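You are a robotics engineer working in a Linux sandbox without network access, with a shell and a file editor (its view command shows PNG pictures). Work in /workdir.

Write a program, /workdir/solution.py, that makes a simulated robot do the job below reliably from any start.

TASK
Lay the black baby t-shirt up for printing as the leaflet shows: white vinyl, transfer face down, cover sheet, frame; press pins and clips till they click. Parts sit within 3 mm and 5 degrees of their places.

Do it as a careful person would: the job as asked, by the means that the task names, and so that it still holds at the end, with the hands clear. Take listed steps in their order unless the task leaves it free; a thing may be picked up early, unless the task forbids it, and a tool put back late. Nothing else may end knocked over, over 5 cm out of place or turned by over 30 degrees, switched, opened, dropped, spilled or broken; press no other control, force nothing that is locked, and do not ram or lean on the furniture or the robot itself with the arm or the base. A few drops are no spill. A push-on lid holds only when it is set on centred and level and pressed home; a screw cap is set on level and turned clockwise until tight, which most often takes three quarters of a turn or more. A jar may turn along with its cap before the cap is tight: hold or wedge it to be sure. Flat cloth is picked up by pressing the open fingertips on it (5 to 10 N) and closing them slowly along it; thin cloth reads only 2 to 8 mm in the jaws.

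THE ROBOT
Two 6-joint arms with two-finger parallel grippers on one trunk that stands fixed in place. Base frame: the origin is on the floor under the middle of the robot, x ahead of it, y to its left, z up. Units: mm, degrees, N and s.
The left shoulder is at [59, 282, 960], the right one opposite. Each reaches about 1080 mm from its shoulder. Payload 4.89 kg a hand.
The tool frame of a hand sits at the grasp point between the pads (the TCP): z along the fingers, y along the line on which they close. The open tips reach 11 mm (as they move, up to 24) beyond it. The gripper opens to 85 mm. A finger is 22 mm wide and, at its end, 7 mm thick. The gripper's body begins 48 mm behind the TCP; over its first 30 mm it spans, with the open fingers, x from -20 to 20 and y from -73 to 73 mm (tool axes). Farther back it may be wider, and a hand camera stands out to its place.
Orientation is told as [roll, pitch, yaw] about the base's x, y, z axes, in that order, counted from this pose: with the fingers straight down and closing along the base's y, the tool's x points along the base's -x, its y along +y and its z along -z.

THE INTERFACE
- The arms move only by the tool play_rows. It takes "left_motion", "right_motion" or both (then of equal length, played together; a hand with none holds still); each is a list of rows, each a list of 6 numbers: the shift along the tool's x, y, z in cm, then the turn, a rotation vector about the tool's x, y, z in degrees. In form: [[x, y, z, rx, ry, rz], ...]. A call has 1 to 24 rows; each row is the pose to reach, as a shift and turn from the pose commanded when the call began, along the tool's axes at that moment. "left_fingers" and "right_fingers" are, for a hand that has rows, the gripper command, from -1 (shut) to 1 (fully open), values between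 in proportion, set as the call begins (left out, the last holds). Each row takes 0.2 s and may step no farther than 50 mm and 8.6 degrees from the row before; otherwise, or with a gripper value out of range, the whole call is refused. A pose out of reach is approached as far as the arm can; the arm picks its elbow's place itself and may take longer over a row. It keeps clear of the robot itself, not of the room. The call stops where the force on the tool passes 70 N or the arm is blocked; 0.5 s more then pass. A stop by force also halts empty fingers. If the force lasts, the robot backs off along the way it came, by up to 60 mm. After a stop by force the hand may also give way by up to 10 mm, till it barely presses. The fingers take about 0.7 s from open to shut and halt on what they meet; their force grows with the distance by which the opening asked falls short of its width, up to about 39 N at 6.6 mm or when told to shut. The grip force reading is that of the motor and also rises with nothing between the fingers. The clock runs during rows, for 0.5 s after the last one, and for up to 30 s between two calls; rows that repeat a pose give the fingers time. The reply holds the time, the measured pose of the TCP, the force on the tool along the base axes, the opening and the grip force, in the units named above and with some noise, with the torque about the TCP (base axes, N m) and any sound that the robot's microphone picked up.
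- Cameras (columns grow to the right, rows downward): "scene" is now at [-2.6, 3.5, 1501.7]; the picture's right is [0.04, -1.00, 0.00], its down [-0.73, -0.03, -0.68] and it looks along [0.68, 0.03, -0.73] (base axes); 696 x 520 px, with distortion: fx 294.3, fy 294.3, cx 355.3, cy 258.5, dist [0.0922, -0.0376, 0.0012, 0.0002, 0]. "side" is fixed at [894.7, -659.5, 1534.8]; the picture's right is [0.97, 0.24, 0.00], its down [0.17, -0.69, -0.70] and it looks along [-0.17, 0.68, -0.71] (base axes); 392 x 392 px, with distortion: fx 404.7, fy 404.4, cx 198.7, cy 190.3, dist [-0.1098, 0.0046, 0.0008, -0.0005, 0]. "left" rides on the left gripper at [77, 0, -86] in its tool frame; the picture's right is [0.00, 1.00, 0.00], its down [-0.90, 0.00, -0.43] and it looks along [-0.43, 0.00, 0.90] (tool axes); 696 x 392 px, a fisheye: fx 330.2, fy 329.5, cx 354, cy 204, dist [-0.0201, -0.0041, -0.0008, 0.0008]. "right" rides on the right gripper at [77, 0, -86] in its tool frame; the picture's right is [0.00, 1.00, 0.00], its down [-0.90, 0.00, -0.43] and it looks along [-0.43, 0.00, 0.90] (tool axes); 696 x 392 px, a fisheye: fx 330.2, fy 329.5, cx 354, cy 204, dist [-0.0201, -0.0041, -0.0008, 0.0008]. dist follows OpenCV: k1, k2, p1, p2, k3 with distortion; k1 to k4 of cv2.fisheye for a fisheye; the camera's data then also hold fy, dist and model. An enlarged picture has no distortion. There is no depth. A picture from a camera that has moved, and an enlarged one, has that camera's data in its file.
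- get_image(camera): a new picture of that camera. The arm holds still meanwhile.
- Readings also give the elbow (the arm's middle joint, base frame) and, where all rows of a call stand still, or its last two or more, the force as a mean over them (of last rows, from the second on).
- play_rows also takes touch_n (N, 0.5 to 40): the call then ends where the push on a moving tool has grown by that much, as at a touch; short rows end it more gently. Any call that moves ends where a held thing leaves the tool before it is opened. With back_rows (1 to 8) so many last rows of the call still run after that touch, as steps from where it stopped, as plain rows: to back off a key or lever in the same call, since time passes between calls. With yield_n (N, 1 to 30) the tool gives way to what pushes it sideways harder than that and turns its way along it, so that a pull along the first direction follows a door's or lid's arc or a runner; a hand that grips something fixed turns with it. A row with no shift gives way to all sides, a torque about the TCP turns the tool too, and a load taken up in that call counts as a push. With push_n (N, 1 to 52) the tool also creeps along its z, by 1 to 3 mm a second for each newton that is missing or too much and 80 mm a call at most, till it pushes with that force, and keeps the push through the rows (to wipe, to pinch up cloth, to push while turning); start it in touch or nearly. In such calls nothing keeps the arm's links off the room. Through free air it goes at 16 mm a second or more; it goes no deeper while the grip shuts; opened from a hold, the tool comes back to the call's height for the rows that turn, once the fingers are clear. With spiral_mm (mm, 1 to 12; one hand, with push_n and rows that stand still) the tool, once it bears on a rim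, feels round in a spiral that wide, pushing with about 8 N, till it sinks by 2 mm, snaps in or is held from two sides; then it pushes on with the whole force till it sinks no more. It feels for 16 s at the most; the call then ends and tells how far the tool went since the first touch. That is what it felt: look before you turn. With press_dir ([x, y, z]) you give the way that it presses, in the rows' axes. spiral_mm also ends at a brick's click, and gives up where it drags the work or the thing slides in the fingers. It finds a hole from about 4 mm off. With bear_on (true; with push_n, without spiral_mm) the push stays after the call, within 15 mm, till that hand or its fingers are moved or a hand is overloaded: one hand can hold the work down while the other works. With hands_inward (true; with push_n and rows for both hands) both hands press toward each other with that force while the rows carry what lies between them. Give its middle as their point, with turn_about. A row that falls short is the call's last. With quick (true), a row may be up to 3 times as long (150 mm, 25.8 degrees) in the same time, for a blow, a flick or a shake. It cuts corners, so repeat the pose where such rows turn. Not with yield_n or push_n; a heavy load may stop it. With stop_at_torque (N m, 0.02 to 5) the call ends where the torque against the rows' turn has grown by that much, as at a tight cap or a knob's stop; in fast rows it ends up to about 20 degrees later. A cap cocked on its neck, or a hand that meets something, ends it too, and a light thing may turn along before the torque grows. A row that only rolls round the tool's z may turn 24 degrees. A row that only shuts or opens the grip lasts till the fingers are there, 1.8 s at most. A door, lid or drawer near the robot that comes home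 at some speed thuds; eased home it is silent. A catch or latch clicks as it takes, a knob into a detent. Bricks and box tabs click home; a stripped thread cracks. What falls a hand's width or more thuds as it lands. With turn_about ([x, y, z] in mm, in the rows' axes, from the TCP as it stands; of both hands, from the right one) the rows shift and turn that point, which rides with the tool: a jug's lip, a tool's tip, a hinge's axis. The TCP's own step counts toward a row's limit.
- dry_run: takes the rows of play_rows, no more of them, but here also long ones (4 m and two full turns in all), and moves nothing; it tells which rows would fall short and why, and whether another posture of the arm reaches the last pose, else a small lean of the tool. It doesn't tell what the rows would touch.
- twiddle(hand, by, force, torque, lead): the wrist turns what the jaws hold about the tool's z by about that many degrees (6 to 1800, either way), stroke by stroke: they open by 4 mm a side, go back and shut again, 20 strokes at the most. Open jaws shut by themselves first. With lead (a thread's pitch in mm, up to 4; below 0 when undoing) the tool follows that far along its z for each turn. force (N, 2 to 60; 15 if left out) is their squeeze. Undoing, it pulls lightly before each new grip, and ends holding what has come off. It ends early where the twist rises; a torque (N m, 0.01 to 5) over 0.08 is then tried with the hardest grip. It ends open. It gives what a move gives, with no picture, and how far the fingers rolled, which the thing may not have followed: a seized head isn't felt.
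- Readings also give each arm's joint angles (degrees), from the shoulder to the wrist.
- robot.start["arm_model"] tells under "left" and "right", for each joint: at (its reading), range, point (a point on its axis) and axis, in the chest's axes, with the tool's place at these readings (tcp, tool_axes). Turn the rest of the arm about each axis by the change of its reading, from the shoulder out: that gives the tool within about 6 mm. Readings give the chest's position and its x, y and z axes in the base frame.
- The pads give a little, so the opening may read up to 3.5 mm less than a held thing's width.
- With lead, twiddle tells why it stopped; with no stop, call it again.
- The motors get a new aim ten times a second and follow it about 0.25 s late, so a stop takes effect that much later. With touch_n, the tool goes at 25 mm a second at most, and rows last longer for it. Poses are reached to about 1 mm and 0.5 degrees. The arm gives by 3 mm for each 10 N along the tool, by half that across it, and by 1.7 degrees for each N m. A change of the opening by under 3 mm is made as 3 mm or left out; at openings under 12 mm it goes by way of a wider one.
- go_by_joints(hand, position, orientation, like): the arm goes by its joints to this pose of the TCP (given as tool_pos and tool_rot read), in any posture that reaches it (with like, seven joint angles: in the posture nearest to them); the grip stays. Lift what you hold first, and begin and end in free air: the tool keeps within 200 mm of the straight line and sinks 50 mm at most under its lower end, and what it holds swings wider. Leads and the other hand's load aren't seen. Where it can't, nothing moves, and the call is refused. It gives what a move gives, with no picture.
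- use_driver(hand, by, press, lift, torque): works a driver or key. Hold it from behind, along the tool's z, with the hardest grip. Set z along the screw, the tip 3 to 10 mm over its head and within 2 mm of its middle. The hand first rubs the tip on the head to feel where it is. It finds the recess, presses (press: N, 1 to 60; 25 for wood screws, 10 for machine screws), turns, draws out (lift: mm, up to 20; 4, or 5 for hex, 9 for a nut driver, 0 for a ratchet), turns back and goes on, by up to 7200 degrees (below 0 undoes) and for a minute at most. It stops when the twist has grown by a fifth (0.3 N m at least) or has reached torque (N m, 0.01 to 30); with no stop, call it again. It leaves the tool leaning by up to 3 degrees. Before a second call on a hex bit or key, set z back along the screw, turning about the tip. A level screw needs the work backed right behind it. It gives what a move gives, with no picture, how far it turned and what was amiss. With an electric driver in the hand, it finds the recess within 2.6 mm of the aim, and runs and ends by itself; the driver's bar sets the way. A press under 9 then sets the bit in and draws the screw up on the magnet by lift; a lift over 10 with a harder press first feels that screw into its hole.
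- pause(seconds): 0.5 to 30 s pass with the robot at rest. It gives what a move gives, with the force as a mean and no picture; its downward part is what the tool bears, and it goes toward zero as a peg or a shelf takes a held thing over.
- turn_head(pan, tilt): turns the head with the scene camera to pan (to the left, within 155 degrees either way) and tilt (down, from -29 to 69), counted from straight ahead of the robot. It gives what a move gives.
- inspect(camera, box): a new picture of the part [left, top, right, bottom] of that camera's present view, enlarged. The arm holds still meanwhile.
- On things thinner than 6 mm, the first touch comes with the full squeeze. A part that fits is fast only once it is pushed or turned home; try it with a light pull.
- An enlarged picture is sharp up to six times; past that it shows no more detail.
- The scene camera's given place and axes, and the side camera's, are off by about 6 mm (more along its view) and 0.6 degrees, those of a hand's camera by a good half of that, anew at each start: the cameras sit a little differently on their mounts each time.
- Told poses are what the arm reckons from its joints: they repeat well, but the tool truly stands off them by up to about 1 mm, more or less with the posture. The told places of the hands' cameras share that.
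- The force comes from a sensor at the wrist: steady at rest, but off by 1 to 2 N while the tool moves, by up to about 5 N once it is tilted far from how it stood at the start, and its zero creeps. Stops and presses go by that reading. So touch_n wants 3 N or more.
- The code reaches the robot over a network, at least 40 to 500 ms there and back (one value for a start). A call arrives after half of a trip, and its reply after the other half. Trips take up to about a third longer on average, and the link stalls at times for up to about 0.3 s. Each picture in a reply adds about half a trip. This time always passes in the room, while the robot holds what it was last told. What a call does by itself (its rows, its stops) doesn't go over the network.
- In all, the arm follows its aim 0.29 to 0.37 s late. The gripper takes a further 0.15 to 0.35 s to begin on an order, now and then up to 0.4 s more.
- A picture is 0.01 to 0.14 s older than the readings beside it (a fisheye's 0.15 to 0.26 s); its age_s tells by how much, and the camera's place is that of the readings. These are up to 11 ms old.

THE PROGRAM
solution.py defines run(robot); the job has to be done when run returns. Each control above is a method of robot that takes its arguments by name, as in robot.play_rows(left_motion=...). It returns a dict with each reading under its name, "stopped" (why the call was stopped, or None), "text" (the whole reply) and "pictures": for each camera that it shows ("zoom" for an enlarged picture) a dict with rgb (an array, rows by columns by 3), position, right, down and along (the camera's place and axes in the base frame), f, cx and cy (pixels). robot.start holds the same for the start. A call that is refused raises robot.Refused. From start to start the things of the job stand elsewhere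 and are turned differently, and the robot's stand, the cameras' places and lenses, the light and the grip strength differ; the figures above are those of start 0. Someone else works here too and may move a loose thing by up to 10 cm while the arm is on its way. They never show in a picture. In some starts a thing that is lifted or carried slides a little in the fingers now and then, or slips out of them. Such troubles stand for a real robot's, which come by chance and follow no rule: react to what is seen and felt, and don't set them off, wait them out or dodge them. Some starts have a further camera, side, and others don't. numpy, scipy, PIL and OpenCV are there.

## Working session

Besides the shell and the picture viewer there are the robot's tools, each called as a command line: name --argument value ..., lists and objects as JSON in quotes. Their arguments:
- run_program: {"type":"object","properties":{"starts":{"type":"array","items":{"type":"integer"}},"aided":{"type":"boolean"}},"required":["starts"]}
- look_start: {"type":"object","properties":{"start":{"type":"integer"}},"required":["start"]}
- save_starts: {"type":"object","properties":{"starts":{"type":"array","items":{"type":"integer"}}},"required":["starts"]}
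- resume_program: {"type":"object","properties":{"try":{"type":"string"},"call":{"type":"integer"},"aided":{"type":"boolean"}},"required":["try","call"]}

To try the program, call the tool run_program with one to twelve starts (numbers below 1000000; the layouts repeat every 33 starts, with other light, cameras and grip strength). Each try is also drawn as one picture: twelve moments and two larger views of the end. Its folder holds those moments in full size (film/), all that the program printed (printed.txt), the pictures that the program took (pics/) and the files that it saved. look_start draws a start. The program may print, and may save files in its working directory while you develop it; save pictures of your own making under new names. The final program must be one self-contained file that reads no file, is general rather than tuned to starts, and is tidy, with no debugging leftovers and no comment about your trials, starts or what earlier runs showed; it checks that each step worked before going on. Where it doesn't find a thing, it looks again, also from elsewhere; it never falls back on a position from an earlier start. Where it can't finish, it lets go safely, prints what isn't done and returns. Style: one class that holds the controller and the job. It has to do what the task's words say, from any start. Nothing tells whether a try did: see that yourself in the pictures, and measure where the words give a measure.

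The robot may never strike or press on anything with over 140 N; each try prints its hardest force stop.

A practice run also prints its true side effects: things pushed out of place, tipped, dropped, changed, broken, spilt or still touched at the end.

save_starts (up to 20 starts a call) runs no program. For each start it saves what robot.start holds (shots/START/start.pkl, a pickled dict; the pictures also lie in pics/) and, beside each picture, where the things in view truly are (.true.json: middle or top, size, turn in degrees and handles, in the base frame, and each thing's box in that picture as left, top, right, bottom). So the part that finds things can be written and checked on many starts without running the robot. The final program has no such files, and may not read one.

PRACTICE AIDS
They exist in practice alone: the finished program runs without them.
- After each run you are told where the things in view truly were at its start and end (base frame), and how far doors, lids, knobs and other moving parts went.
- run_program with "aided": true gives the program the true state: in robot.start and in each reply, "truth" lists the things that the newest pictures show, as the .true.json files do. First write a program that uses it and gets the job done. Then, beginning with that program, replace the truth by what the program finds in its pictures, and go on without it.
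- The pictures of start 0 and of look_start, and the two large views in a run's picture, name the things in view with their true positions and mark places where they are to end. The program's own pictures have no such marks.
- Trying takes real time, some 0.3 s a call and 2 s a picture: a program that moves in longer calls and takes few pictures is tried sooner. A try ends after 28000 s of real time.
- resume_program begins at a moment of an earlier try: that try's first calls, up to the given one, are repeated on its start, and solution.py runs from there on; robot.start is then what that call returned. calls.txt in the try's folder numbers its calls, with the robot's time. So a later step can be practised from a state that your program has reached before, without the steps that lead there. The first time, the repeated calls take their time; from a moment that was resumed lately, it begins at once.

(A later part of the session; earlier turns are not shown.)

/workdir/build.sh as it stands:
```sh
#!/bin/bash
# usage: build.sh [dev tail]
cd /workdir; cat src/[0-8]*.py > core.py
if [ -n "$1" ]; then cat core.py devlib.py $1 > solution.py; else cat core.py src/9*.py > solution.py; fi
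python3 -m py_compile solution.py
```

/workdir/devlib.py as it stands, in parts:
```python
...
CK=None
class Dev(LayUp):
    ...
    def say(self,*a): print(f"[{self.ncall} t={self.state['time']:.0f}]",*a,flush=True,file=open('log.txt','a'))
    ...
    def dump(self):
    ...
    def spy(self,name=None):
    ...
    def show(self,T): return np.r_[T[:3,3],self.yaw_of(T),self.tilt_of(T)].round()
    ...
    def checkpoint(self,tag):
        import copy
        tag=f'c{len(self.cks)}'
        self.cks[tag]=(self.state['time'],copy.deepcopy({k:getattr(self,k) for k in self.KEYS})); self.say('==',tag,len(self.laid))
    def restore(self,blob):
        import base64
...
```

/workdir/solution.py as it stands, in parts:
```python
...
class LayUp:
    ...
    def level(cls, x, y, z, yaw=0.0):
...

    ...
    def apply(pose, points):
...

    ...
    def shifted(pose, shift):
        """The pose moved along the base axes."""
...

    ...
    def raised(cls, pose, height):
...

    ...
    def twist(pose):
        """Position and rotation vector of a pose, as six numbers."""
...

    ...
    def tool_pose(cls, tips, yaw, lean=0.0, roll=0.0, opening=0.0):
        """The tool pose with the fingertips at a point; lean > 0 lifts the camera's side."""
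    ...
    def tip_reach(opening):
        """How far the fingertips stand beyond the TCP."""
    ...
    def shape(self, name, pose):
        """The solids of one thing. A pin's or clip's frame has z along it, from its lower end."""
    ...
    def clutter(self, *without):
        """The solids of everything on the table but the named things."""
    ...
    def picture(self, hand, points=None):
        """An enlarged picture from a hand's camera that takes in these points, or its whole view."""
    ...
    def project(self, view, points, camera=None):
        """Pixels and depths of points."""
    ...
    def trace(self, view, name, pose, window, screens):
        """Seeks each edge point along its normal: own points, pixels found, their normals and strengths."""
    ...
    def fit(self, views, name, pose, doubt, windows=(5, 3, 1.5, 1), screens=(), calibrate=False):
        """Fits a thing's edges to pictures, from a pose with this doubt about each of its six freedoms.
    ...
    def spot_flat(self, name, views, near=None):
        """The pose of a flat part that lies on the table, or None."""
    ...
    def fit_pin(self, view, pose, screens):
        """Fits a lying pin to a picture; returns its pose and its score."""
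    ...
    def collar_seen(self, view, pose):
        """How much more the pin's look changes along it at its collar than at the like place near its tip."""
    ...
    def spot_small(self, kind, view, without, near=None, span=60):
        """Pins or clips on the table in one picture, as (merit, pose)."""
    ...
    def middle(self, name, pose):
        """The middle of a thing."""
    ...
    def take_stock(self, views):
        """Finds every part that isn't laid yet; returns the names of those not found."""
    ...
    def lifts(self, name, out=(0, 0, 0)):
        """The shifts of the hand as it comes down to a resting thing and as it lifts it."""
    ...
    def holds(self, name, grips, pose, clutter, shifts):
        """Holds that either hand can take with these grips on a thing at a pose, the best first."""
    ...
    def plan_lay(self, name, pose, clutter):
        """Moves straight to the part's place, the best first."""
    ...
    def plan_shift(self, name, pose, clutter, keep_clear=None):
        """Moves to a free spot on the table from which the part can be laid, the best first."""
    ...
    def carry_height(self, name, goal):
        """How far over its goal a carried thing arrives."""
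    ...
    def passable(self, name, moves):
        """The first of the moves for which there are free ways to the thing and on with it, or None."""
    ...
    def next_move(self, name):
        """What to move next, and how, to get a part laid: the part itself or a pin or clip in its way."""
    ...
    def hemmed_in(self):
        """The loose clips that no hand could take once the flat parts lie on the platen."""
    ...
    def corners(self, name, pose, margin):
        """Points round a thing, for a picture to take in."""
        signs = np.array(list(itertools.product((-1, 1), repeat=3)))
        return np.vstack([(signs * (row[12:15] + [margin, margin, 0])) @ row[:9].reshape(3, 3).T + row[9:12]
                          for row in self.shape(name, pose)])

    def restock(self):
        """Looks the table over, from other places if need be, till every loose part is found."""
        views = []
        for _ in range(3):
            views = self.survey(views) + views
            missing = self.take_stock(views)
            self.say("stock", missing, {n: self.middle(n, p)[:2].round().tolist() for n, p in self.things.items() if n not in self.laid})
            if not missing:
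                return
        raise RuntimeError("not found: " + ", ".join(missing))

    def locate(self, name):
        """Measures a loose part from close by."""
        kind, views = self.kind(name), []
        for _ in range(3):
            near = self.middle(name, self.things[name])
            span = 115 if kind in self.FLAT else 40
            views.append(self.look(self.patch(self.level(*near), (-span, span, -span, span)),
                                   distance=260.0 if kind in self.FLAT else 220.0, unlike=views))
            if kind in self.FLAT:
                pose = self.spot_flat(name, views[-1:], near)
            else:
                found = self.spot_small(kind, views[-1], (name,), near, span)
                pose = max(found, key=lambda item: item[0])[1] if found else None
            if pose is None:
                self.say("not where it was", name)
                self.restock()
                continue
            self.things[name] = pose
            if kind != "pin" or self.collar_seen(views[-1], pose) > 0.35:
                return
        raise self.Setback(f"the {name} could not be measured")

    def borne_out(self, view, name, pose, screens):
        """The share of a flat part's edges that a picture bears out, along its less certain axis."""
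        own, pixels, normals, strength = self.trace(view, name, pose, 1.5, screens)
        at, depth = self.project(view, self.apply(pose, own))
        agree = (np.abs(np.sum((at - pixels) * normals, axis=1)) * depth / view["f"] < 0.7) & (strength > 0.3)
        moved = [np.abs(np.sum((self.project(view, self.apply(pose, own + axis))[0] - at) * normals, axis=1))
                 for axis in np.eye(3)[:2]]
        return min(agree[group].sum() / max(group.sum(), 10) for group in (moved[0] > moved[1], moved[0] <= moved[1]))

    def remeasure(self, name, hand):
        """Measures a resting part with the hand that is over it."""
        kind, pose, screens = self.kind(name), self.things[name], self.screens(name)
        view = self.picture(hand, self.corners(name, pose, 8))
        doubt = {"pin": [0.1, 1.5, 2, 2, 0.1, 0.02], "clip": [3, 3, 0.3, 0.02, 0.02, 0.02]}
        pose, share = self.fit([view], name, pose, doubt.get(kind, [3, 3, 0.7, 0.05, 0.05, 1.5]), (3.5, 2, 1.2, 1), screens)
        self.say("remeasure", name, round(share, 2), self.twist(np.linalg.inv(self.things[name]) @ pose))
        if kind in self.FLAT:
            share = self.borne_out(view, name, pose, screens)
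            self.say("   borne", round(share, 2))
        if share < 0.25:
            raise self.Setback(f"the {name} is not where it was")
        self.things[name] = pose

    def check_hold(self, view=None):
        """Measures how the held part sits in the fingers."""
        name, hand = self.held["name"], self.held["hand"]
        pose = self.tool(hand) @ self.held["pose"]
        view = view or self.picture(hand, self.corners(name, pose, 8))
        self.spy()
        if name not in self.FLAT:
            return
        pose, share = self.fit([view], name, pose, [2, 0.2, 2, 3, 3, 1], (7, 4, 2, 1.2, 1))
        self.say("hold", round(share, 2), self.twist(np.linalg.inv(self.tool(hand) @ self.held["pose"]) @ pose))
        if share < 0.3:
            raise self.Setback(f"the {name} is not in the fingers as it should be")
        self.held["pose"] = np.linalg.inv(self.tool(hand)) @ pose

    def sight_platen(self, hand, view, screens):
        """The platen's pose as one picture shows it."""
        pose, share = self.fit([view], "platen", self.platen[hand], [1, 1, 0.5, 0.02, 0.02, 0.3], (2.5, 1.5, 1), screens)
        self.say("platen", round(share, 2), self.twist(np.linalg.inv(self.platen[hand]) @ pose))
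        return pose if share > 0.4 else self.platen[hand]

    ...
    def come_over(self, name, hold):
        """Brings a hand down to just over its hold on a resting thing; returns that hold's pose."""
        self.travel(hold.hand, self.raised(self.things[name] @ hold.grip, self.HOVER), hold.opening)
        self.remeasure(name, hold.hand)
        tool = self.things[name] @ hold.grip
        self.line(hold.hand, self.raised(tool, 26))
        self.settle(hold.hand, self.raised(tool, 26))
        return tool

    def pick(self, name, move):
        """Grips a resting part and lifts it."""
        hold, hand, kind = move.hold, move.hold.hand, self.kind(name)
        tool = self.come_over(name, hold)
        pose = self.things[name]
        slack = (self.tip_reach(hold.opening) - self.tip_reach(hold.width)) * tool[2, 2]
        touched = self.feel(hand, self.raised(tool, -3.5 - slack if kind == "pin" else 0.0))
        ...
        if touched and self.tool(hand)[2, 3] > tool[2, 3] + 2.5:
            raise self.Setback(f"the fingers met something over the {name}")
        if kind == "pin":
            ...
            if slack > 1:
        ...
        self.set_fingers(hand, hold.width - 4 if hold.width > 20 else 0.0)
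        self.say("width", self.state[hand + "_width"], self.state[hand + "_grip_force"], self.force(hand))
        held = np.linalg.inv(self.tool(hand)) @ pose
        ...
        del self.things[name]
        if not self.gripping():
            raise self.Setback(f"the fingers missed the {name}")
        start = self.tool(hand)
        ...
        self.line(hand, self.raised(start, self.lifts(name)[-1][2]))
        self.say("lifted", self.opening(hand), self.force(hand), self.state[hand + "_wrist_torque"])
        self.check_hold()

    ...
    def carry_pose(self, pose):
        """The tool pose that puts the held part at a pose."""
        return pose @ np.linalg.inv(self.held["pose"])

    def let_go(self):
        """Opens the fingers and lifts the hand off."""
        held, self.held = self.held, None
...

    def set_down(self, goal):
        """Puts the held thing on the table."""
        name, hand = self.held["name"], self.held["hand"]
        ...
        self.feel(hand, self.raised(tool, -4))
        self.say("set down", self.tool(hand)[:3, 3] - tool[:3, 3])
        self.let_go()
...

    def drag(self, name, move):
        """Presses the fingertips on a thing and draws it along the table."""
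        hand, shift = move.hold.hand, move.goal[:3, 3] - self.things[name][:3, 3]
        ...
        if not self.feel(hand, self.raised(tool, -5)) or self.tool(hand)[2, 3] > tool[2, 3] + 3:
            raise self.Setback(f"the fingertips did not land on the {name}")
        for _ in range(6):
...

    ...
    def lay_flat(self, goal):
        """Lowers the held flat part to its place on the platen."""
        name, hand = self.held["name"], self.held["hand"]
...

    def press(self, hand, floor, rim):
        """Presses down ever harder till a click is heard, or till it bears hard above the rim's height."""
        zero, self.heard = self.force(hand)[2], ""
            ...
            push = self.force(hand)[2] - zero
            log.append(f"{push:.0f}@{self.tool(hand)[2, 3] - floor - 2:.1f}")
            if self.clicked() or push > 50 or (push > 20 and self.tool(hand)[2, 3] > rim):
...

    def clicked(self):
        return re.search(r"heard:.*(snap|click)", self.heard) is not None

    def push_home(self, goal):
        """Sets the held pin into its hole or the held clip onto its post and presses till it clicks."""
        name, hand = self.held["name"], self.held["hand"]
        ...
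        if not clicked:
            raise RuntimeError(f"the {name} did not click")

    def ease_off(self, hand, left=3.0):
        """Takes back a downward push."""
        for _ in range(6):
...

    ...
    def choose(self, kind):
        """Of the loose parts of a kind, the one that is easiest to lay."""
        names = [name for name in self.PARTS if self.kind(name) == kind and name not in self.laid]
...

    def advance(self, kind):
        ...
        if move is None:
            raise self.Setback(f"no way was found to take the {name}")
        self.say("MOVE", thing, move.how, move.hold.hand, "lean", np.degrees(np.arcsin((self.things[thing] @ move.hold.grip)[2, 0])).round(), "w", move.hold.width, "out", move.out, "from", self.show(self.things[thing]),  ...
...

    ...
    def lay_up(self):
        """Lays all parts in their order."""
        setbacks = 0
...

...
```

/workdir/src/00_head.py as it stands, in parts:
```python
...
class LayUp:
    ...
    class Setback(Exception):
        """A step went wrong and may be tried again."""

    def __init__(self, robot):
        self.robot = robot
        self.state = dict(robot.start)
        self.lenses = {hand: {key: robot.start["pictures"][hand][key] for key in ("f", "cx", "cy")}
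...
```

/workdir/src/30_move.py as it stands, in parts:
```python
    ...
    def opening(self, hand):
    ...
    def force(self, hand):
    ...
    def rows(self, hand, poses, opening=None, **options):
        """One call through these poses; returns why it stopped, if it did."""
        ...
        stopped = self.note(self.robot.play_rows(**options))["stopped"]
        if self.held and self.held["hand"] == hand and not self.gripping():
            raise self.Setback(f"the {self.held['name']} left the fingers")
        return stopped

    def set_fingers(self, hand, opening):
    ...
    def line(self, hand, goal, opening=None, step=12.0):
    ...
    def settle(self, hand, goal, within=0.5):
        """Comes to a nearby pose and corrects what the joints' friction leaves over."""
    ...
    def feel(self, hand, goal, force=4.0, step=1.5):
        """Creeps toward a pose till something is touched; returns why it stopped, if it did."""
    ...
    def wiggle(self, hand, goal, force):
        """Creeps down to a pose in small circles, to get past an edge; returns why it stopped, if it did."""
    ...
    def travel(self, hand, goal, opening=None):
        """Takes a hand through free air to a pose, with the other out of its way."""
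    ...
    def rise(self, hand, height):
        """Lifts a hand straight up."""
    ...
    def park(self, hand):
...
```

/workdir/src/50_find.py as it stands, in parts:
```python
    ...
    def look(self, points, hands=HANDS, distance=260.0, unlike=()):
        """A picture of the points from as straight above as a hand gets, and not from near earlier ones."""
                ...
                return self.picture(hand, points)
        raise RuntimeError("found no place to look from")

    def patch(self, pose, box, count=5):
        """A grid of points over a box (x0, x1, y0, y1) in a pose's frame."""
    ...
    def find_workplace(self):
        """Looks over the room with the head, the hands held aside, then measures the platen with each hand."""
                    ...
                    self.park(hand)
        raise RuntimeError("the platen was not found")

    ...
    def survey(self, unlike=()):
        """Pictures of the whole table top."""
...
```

```bash
cd /workdir; cat > src/70_skills.py <<'E'

    # ------------------------------------------------------------------ measuring a part

    def corners(self, name, pose, margin):
        """Points round a thing, for a picture to take in."""
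        signs = np.array(list(itertools.product((-1, 1), repeat=3)))
        return np.vstack([(signs * (row[12:15] + [margin, margin, 0])) @ row[:9].reshape(3, 3).T + row[9:12]
                          for row in self.shape(name, pose)])

    def loose(self, kind=None):
        """The parts that are still to be laid: all, or those of one kind."""
        return [name for name in self.PARTS if name not in self.laid and kind in (None, self.kind(name))]

    def restock(self):
        """Looks the table over, from other places if need be, till every loose part is found."""
        views = []
        for _ in range(3):
            views = self.survey(views) + views
            missing = self.take_stock(views)
            self.say("stock", missing, {n: self.middle(n, p)[:2].round().tolist() for n, p in self.things.items() if n not in self.laid})
            if not missing:
                return

    def locate(self, name):
        """Measures a loose part from close by."""
        kind, views = self.kind(name), []
        near = self.middle(name, self.things[name])
        span = 115 if kind in self.FLAT else 40
        for _ in range(3):
            views.append(self.look(self.patch(self.level(*near), (-span, span, -span, span)),
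                                   distance=260.0 if kind in self.FLAT else 220.0, unlike=views))
            if kind in self.FLAT:
                pose = self.spot_flat(name, views[-1:], near)
            else:
                found = self.spot_small(kind, views[-1], (name,), near, span)
                pose = max(found, key=lambda item: item[0])[1] if found else None
            if pose is not None and (kind != "pin" or self.collar_seen(views[-1], pose) > 1.5):
                self.things[name] = pose
                self.spy(name)
                return
        raise self.Astray(f"the {name} is not where it was")

    def borne_out(self, view, name, pose, screens):
        """The share of a flat part's edges that a picture bears out, along its less certain axis."""
        own, pixels, normals, strength = self.trace(view, name, pose, 1.5, screens)
        at, depth = self.project(view, self.apply(pose, own))
        agree = (np.abs(np.sum((at - pixels) * normals, axis=1)) * depth / view["f"] < 0.7) & (strength > 0.3)
        moved = [np.abs(np.sum((self.project(view, self.apply(pose, own + axis))[0] - at) * normals, axis=1))
                 for axis in np.eye(3)[:2]]
        return min(agree[group].sum() / max(group.sum(), 10) for group in (moved[0] > moved[1], moved[0] <= moved[1]))

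    def remeasure(self, name, hand):
        """Measures a resting part with the hand that is over it."""
        kind, pose, screens = self.kind(name), self.things[name], self.screens(name)
        view = self.picture(hand, self.corners(name, pose, 8))
        if kind == "pin":
            pose, share = self.fit_pin(view, pose, screens)
        elif kind == "clip":
            pose, share = self.fit([view], name, pose, [3, 3, 0.3, 0.02, 0.02, 0.02], (3.5, 2, 1.2, 1), screens)
        else:
            pose = self.fit([view], name, pose, [3, 3, 0.7, 0.05, 0.05, 1.5], (3.5, 2, 1.2, 1), screens)[0]
            share = self.borne_out(view, name, pose, screens)
        self.say("remeasure", name, round(share, 2), self.twist(np.linalg.inv(self.things[name]) @ pose))
        if share < 0.22:
            raise self.Setback(f"the {name} is not where it was")
        self.things[name] = pose

    def check_hold(self, view=None):
        """Measures how a held flat part sits in the fingers."""
        name, hand = self.held["name"], self.held["hand"]
        pose = self.tool(hand) @ self.held["pose"]
        view = view or self.picture(hand, self.corners(name, pose, 8))
        self.spy()
        if name not in self.FLAT:
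            return
        pose, share = self.fit([view], name, pose, [2, 0.2, 2, 3, 3, 1], (7, 4, 2, 1.2, 1))
        self.say("hold", round(share, 2), self.twist(np.linalg.inv(self.tool(hand) @ self.held["pose"]) @ pose))
        if share < 0.3:
            raise self.Setback(f"the {name} is not in the fingers as it should be")
        self.held["pose"] = np.linalg.inv(self.tool(hand)) @ pose

    def sight_platen(self, hand, view, screens):
        """The platen's pose as one picture shows it."""
        pose, share = self.fit([view], "platen", self.platen[hand], [1, 1, 0.5, 0.02, 0.02, 0.3], (2.5, 1.5, 1), screens)
        self.say("platen", round(share, 2), self.twist(np.linalg.inv(self.platen[hand]) @ pose))
        return pose if share > 0.4 else self.platen[hand]

    # ------------------------------------------------------------------ taking and carrying

    def come_over(self, name, hold):
        """Brings a hand down to just over its hold on a resting thing; returns that hold's pose."""
        self.travel(hold.hand, self.raised(self.things[name] @ hold.grip, self.HOVER), hold.opening)
        self.remeasure(name, hold.hand)
        tool = self.things[name] @ hold.grip
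        self.line(hold.hand, self.raised(tool, 26))
        self.settle(hold.hand, self.raised(tool, 26))
        return tool

    def pick(self, name, move):
        """Grips a resting part and lifts it."""
        hold, hand, kind = move.hold, move.hold.hand, self.kind(name)
        tool = self.come_over(name, hold)
        pose = self.things[name]
        slack = (self.tip_reach(hold.opening) - self.tip_reach(hold.width)) * tool[2, 2]
        touched = self.feel(hand, self.raised(tool, -3.5 - slack if kind == "pin" else 0.0))
        self.say("down", touched is not None, self.tool(hand)[:3, 3] - tool[:3, 3], self.force(hand))
        if touched and self.tool(hand)[2, 3] > tool[2, 3] + 2.5:
            raise self.Setback(f"the fingers met something over the {name}")
        if kind == "pin":
            pose = self.raised(pose, self.tool(hand)[2, 3] - tool[2, 3] + 0.8 + slack)
            if slack > 1:
                self.rows(hand, [self.raised(self.tool(hand), slack + 0.5)] * 2)
        self.set_fingers(hand, hold.width - 5 if hold.width > 40 else 0.0)
        self.say("width", self.state[hand + "_width"], self.state[hand + "_grip_force"], self.force(hand))
        held = np.linalg.inv(self.tool(hand)) @ pose
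        held[1, 3] = np.linalg.inv(hold.grip)[1, 3]
        if not self.gripping(hold):
            self.set_fingers(hand, hold.opening)
            raise self.Setback(f"the fingers missed the {name}")
        self.held = dict(name=name, hand=hand, pose=held, hold=hold, origin=self.shifted(self.things.pop(name), move.out))
        start = self.tool(hand)
        if np.any(move.out):
            self.line(hand, self.raised(start, 3), step=2.0)
            self.line(hand, self.shifted(start, move.out + (0, 0, 3)), step=3.0)
        start = self.shifted(start, move.out)
        self.line(hand, self.raised(start, 14), step=4.0)
        self.line(hand, self.raised(start, self.lifts(name)[-1][2]))
        self.say("lifted", self.opening(hand), self.force(hand), self.state[hand + "_wrist_torque"])
        self.check_hold()

    def gripping(self, hold):
        """Whether the fingers' opening fits a hold."""
        return max(0.35 * hold.width, hold.width - 7) < self.opening(hold.hand) < hold.width + 3

    def carry_pose(self, pose):
        """The tool pose that puts the held part at a pose."""
        return pose @ np.linalg.inv(self.held["pose"])

    def let_go(self):
        """Opens the fingers and lifts the hand off."""
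        held, self.held = self.held, None
        hand = held["hand"]
        self.things[held["name"]] = self.tool(hand) @ held["pose"]
        self.set_fingers(hand, held["hold"].opening)
        self.rise(hand, self.HOVER)

    def set_down(self, goal, check=True):
        """Puts the held thing on the table."""
        name, hand = self.held["name"], self.held["hand"]
        self.travel(hand, self.raised(self.carry_pose(goal), self.carry_height(name, goal)))
        if check:
            self.check_hold()
        tool = self.carry_pose(goal)
        self.line(hand, self.raised(tool, 24))
        self.feel(hand, self.raised(tool, -4))
        self.say("set down", self.tool(hand)[:3, 3] - tool[:3, 3])
        self.let_go()
        self.things[name] = goal

    def drag(self, name, move):
        """Presses the fingertips on a thing and draws it along the table."""
        hand, shift = move.hold.hand, move.goal[:3, 3] - self.things[name][:3, 3]
        tool = self.come_over(name, move.hold)
        zero = self.force(hand)[2]
        if not self.feel(hand, self.raised(tool, -5)) or self.tool(hand)[2, 3] > tool[2, 3] + 3:
            raise self.Setback(f"the fingertips did not land on the {name}")
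        for _ in range(6):
            missing = 10 - (self.force(hand)[2] - zero)
            if missing < 2:
                break
            self.rows(hand, [self.raised(self.tool(hand), -0.3 * missing)] * 2)
        self.say("drag", self.tool(hand)[2, 3] - tool[2, 3], self.force(hand))
        self.line(hand, self.shifted(self.tool(hand), shift), step=4.0)
        self.say("dragged", self.force(hand))
        self.things[name] = self.shifted(self.things[name], shift)
        self.rise(hand, self.HOVER)

    # ------------------------------------------------------------------ laying and pressing home

    def aim_flat(self, place, height):
        """Measures the held flat part and the platen in one picture; returns the tool pose for a height over a place."""
        name, hand = self.held["name"], self.held["hand"]
        pose = self.tool(hand) @ self.held["pose"]
        view = self.picture(hand, np.vstack([self.corners(name, pose, 5), self.corners("platen", self.platen[hand], 0)]))
        self.check_hold(view)
        platen = self.sight_platen(hand, view, np.vstack([self.clutter("platen"), self.shape(name, pose)]))
        return self.carry_pose(self.raised(platen @ place, height))

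    def lay_flat(self, goal):
        """Lowers the held flat part to its place on the platen."""
        name, hand = self.held["name"], self.held["hand"]
        place = np.linalg.inv(self.things["platen"]) @ goal
        entry = self.PIN_TOP + 4 - place[2, 3]
        self.travel(hand, self.carry_pose(self.raised(self.platen[hand] @ place, self.carry_height(name, goal))))
        if name == "pad":
            # Squeezed, the pad's near edge stands out farther than its corner marks allow.
            entry, place = 9.0, place @ self.level(0, -2.2, 0)
        self.line(hand, self.aim_flat(place, entry + 8), step=6.0)
        tool = self.aim_flat(place, 0.0)
        self.line(hand, self.raised(tool, entry), step=6.0)
        self.settle(hand, self.raised(tool, entry), 0.4)
        self.feel(hand, self.raised(tool, -6), 4.0, 1.2)
        for _ in range(3):
            self.say("laid", self.twist(np.linalg.inv(self.platen[hand] @ place) @ self.tool(hand) @ self.held["pose"]), self.force(hand))
            if self.tool(hand)[2, 3] < tool[2, 3] + (2.5 if name == "pad" else 4.5):
                break
            if not self.wiggle(hand, self.raised(tool, -6), 8.0):
                self.feel(hand, self.raised(tool, -6), 4.0, 1.2)
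        else:
            self.rise(hand, 58 - self.tool(hand)[2, 3] + tool[2, 3] - place[2, 3])
            raise self.Setback(f"the {name} does not go down")
        self.let_go()
        view = self.picture(hand, self.corners(name, goal, 8))
        pose, share = self.fit([view], name, goal, [2, 2, 3, 2, 2, 1], (4, 2, 1.2, 1))
        self.say("rests", round(share, 2), self.twist(np.linalg.inv(goal) @ pose))
        self.things[name] = goal
        self.spy(name)

    def press(self, hand, floor, rim):
        """Presses down ever harder till a click is heard, or till it bears hard above the rim's height."""
        zero, self.heard = self.force(hand)[2], ""
        self.feel(hand, self.raised(self.tool(hand), floor - self.tool(hand)[2, 3]), 4.0, 1.0)
        log = []  # dev
        for _ in range(24):
            push = self.force(hand)[2] - zero
            log.append(f"{push:.0f}@{self.tool(hand)[2, 3] - floor - 2:.1f}")  # dev
            if self.clicked() or push > 50 or (push > 20 and self.tool(hand)[2, 3] > rim):
                break
            self.rows(hand, [self.raised(self.tool(hand), -depth) for depth in (1.0, 2.0, 2.0)])
        self.say("   push", *log)
        return self.clicked()

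    def clicked(self):
        return re.search(r"heard:.*(snap|click)", self.heard) is not None

    def push_home(self, goal):
        """Sets the held pin into its hole or the held clip onto its post and presses till it clicks."""
        name, hand = self.held["name"], self.held["hand"]
        entry = self.PIN_STUB if self.kind(name) == "pin" else self.POST_TOP - self.CLIP_SEAT
        place = self.platen[hand] @ np.linalg.inv(self.things["platen"]) @ goal
        self.travel(hand, self.raised(self.carry_pose(place), self.carry_height(name, goal)))
        self.check_hold()
        tool = self.carry_pose(place)
        for aside in self.SEARCH:
            over = self.shifted(tool, (*aside, entry + 3))
            self.line(hand, over)
            self.settle(hand, over, 0.4)
            self.picture(hand, self.corners(name, self.raised(place, entry), 14))  # dev
            self.spy()
            clicked = self.press(hand, tool[2, 3] - 2, tool[2, 3] + entry - 2.5)
            if clicked or self.tool(hand)[2, 3] < tool[2, 3] + entry - 2.5:
                break
            self.line(hand, over)
        else:
            self.rise(hand, self.HOVER - entry)
            raise self.Setback(f"the {name} does not find its place")
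        self.say("pushed", clicked, self.twist(np.linalg.inv(place) @ self.tool(hand) @ self.held["pose"]), self.opening(hand))
        self.ease_off(hand)
        self.let_go()
        self.things[name] = goal
        self.picture(hand, self.corners(name, place, 14))  # dev
        self.spy(name)
        if not clicked and not self.press_on_top(name):
            raise self.Astray(f"the {name} did not click")

    def press_on_top(self, name):
        """Presses a pin or clip that stands in its place home with the shut fingertips."""
        top = self.ROUND[self.kind(name)][-1][0]
        tips = [self.Hold(0.0, None, self.level(0, 0, 0, yaw) @ self.tool_pose((0, 3.7, top), 0), 0.0, 0.0)
                for yaw in range(0, 360, 20)]
        for hold in self.holds(name, tips, self.things[name], self.clutter(name), self.lifts(name))[:1]:
            tool = self.platen[hold.hand] @ np.linalg.inv(self.things["platen"]) @ self.things[name] @ hold.grip
            self.travel(hold.hand, self.raised(tool, self.HOVER), 0.0)
            self.line(hold.hand, self.raised(tool, 14))
            self.settle(hold.hand, self.raised(tool, 14))
            clicked = self.press(hold.hand, tool[2, 3] - 2, np.inf)
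            self.rise(hold.hand, self.HOVER)
            return clicked
        return False

    def ease_off(self, hand, left=3.0):
        """Takes back a downward push."""
        for _ in range(6):
            push = self.force(hand)[2] - left
            if push < 1:
                return
            self.rows(hand, [self.raised(self.tool(hand), 0.3 * push)] * 2)

    # ------------------------------------------------------------------ the job

    def choose(self, kind):
        """Of the loose parts of a kind, the one that is easiest to lay."""
        names = [name for name in self.loose(kind) if name in self.things]
        if not names:
            raise self.Astray(f"the {self.loose(kind)[0]} was not found")
        return min(names, key=lambda name: min([move.hold.cost for move in self.plan_lay(
            name, self.things[name], self.clutter(name))], default=np.inf)) if len(names) > 1 else names[0]

    def carry_out(self, name, move):
        """Makes a planned move, and notes its hold if it goes wrong."""
        self.say("MOVE", name, move.how, move.hold.hand, "lean", np.degrees(np.arcsin((self.things[name] @ move.hold.grip)[2, 0])).round(), "w", move.hold.width, "out", move.out, "from", self.show(self.things[name]), "goal", self.show(move.goal))
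        try:
            if move.how == "drag":
                self.drag(name, move)
                return
            self.pick(name, move)
            if move.how == "shift":
                self.set_down(move.goal)
                return
            (self.lay_flat if name in self.FLAT else self.push_home)(move.goal)
            self.laid.append(name)
        except self.Setback:
            self.failed.append((name, move.hold))
            raise

    def advance(self, kind):
        """Makes one move toward laying a part of a kind, or keeps a clip from being hemmed in by it."""
        for name in self.hemmed_in() if kind in ("pad", "shirt") else ():
            self.locate(name)
            move = self.passable(name, self.plan_shift(name, self.things[name], self.clutter(name)))
            if move:
                self.carry_out(name, move)
                return
        name = self.choose(kind)
        self.locate(name)
        thing, move = self.next_move(name)
        if thing != name:
            self.locate(thing)
            thing, move = self.next_move(name)
        if move is None:
            raise self.Astray(f"no way was found to take the {name}")
        self.carry_out(thing, move)

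    def clear_hands(self):
        """Puts back whatever is held and lifts both hands clear of the table."""
        if self.held:
            try:
                self.set_down(self.held["origin"], check=False)
            except self.Setback:
                if self.held:
                    self.feel(self.held["hand"], self.raised(self.tool(self.held["hand"]), -150), step=4.0)
                    self.let_go()
        for hand in self.HANDS:
            low = self.table[2, 3] + 95 - self.tool(hand)[2, 3]
            if low > 0:
                self.rise(hand, low)

    def lay_up(self):
        """Lays all parts in their order."""
        setbacks, look_over = collections.Counter(), True
        for _ in range(90):
            if not self.loose():
                return
            self.checkpoint(look_over)
            try:
                if look_over:
                    self.restock()
                    look_over = False
                    continue
                self.advance(self.kind(self.loose()[0]))
            except self.Setback as setback:
                self.say("SETBACK", setback)
                self.clear_hands()
                look_over = isinstance(setback, self.Astray)
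                setbacks[len(self.laid)] += 1
                if setbacks[len(self.laid)] > 6:
                    raise
E
python3 - <<'E'
s=open('/workdir/src/00_head.py').read()
s=s.replace('''        """A step went wrong and may be tried again."""
''','''        """A step went wrong and may be tried again."""

    class Astray(Setback):
        """A setback after which the parts have to be sought anew."""
''')
open('/workdir/src/00_head.py','w').write(s)
s=open('/workdir/src/30_move.py').read()
s=s.replace('''        if self.held and self.held["hand"] == hand and not self.gripping():
            raise self.Setback(f"the {self.held['name']} left the fingers")
''','''        if self.held and self.held["hand"] == hand and not self.gripping(self.held["hold"]):
            name, self.held = self.held["name"], None
            raise self.Astray(f"the {name} left the fingers")
''')
open('/workdir/src/30_move.py','w').write(s)
s=open('/workdir/src/50_find.py').read()
s=s.replace('raise RuntimeError("found no place to look from")','raise self.Setback("there is no place to look from")').replace('raise RuntimeError("the platen','raise self.Setback("the platen')
open('/workdir/src/50_find.py','w').write(s)
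s=open('/workdir/src/70_skills.py').read()
s=s.replace("setbacks, look_over = collections.Counter(), True","setbacks, look_over = collections.Counter(), len(self.things) < 2")
open('/workdir/src/70_skills.py','w').write(s)
s=open('/workdir/devlib.py').read()
s=s.replace("        tag=f'c{len(self.cks)}'\n","        tag=f'c{len(self.cks)}'\n        if STOP and STOP(self): raise SystemExit\n").replace("CK=None","CK=None; STOP=None")
open('/workdir/devlib.py','w').write(s)
E
cat > d3.py <<'E'
def run(robot):
    J=Dev(robot)
    try:
        if CK: J.restore(CK)
        else: J.find_workplace()
        J.lay_up()
        for h in J.HANDS: J.park(h)
    except SystemExit: pass
    except Exception as e:
        J.say(traceback.format_exc()); print('ERR',repr(e))
    finally:
        J.dump(); print('laid',len(J.laid),'cpu',round(time.process_time()),'wall',round(time.time()-J.t0))
E
./build.sh d3.py; echo "STOP=lambda J: len(J.laid)>=3" >> solution.py
```

```text
(no output)
```

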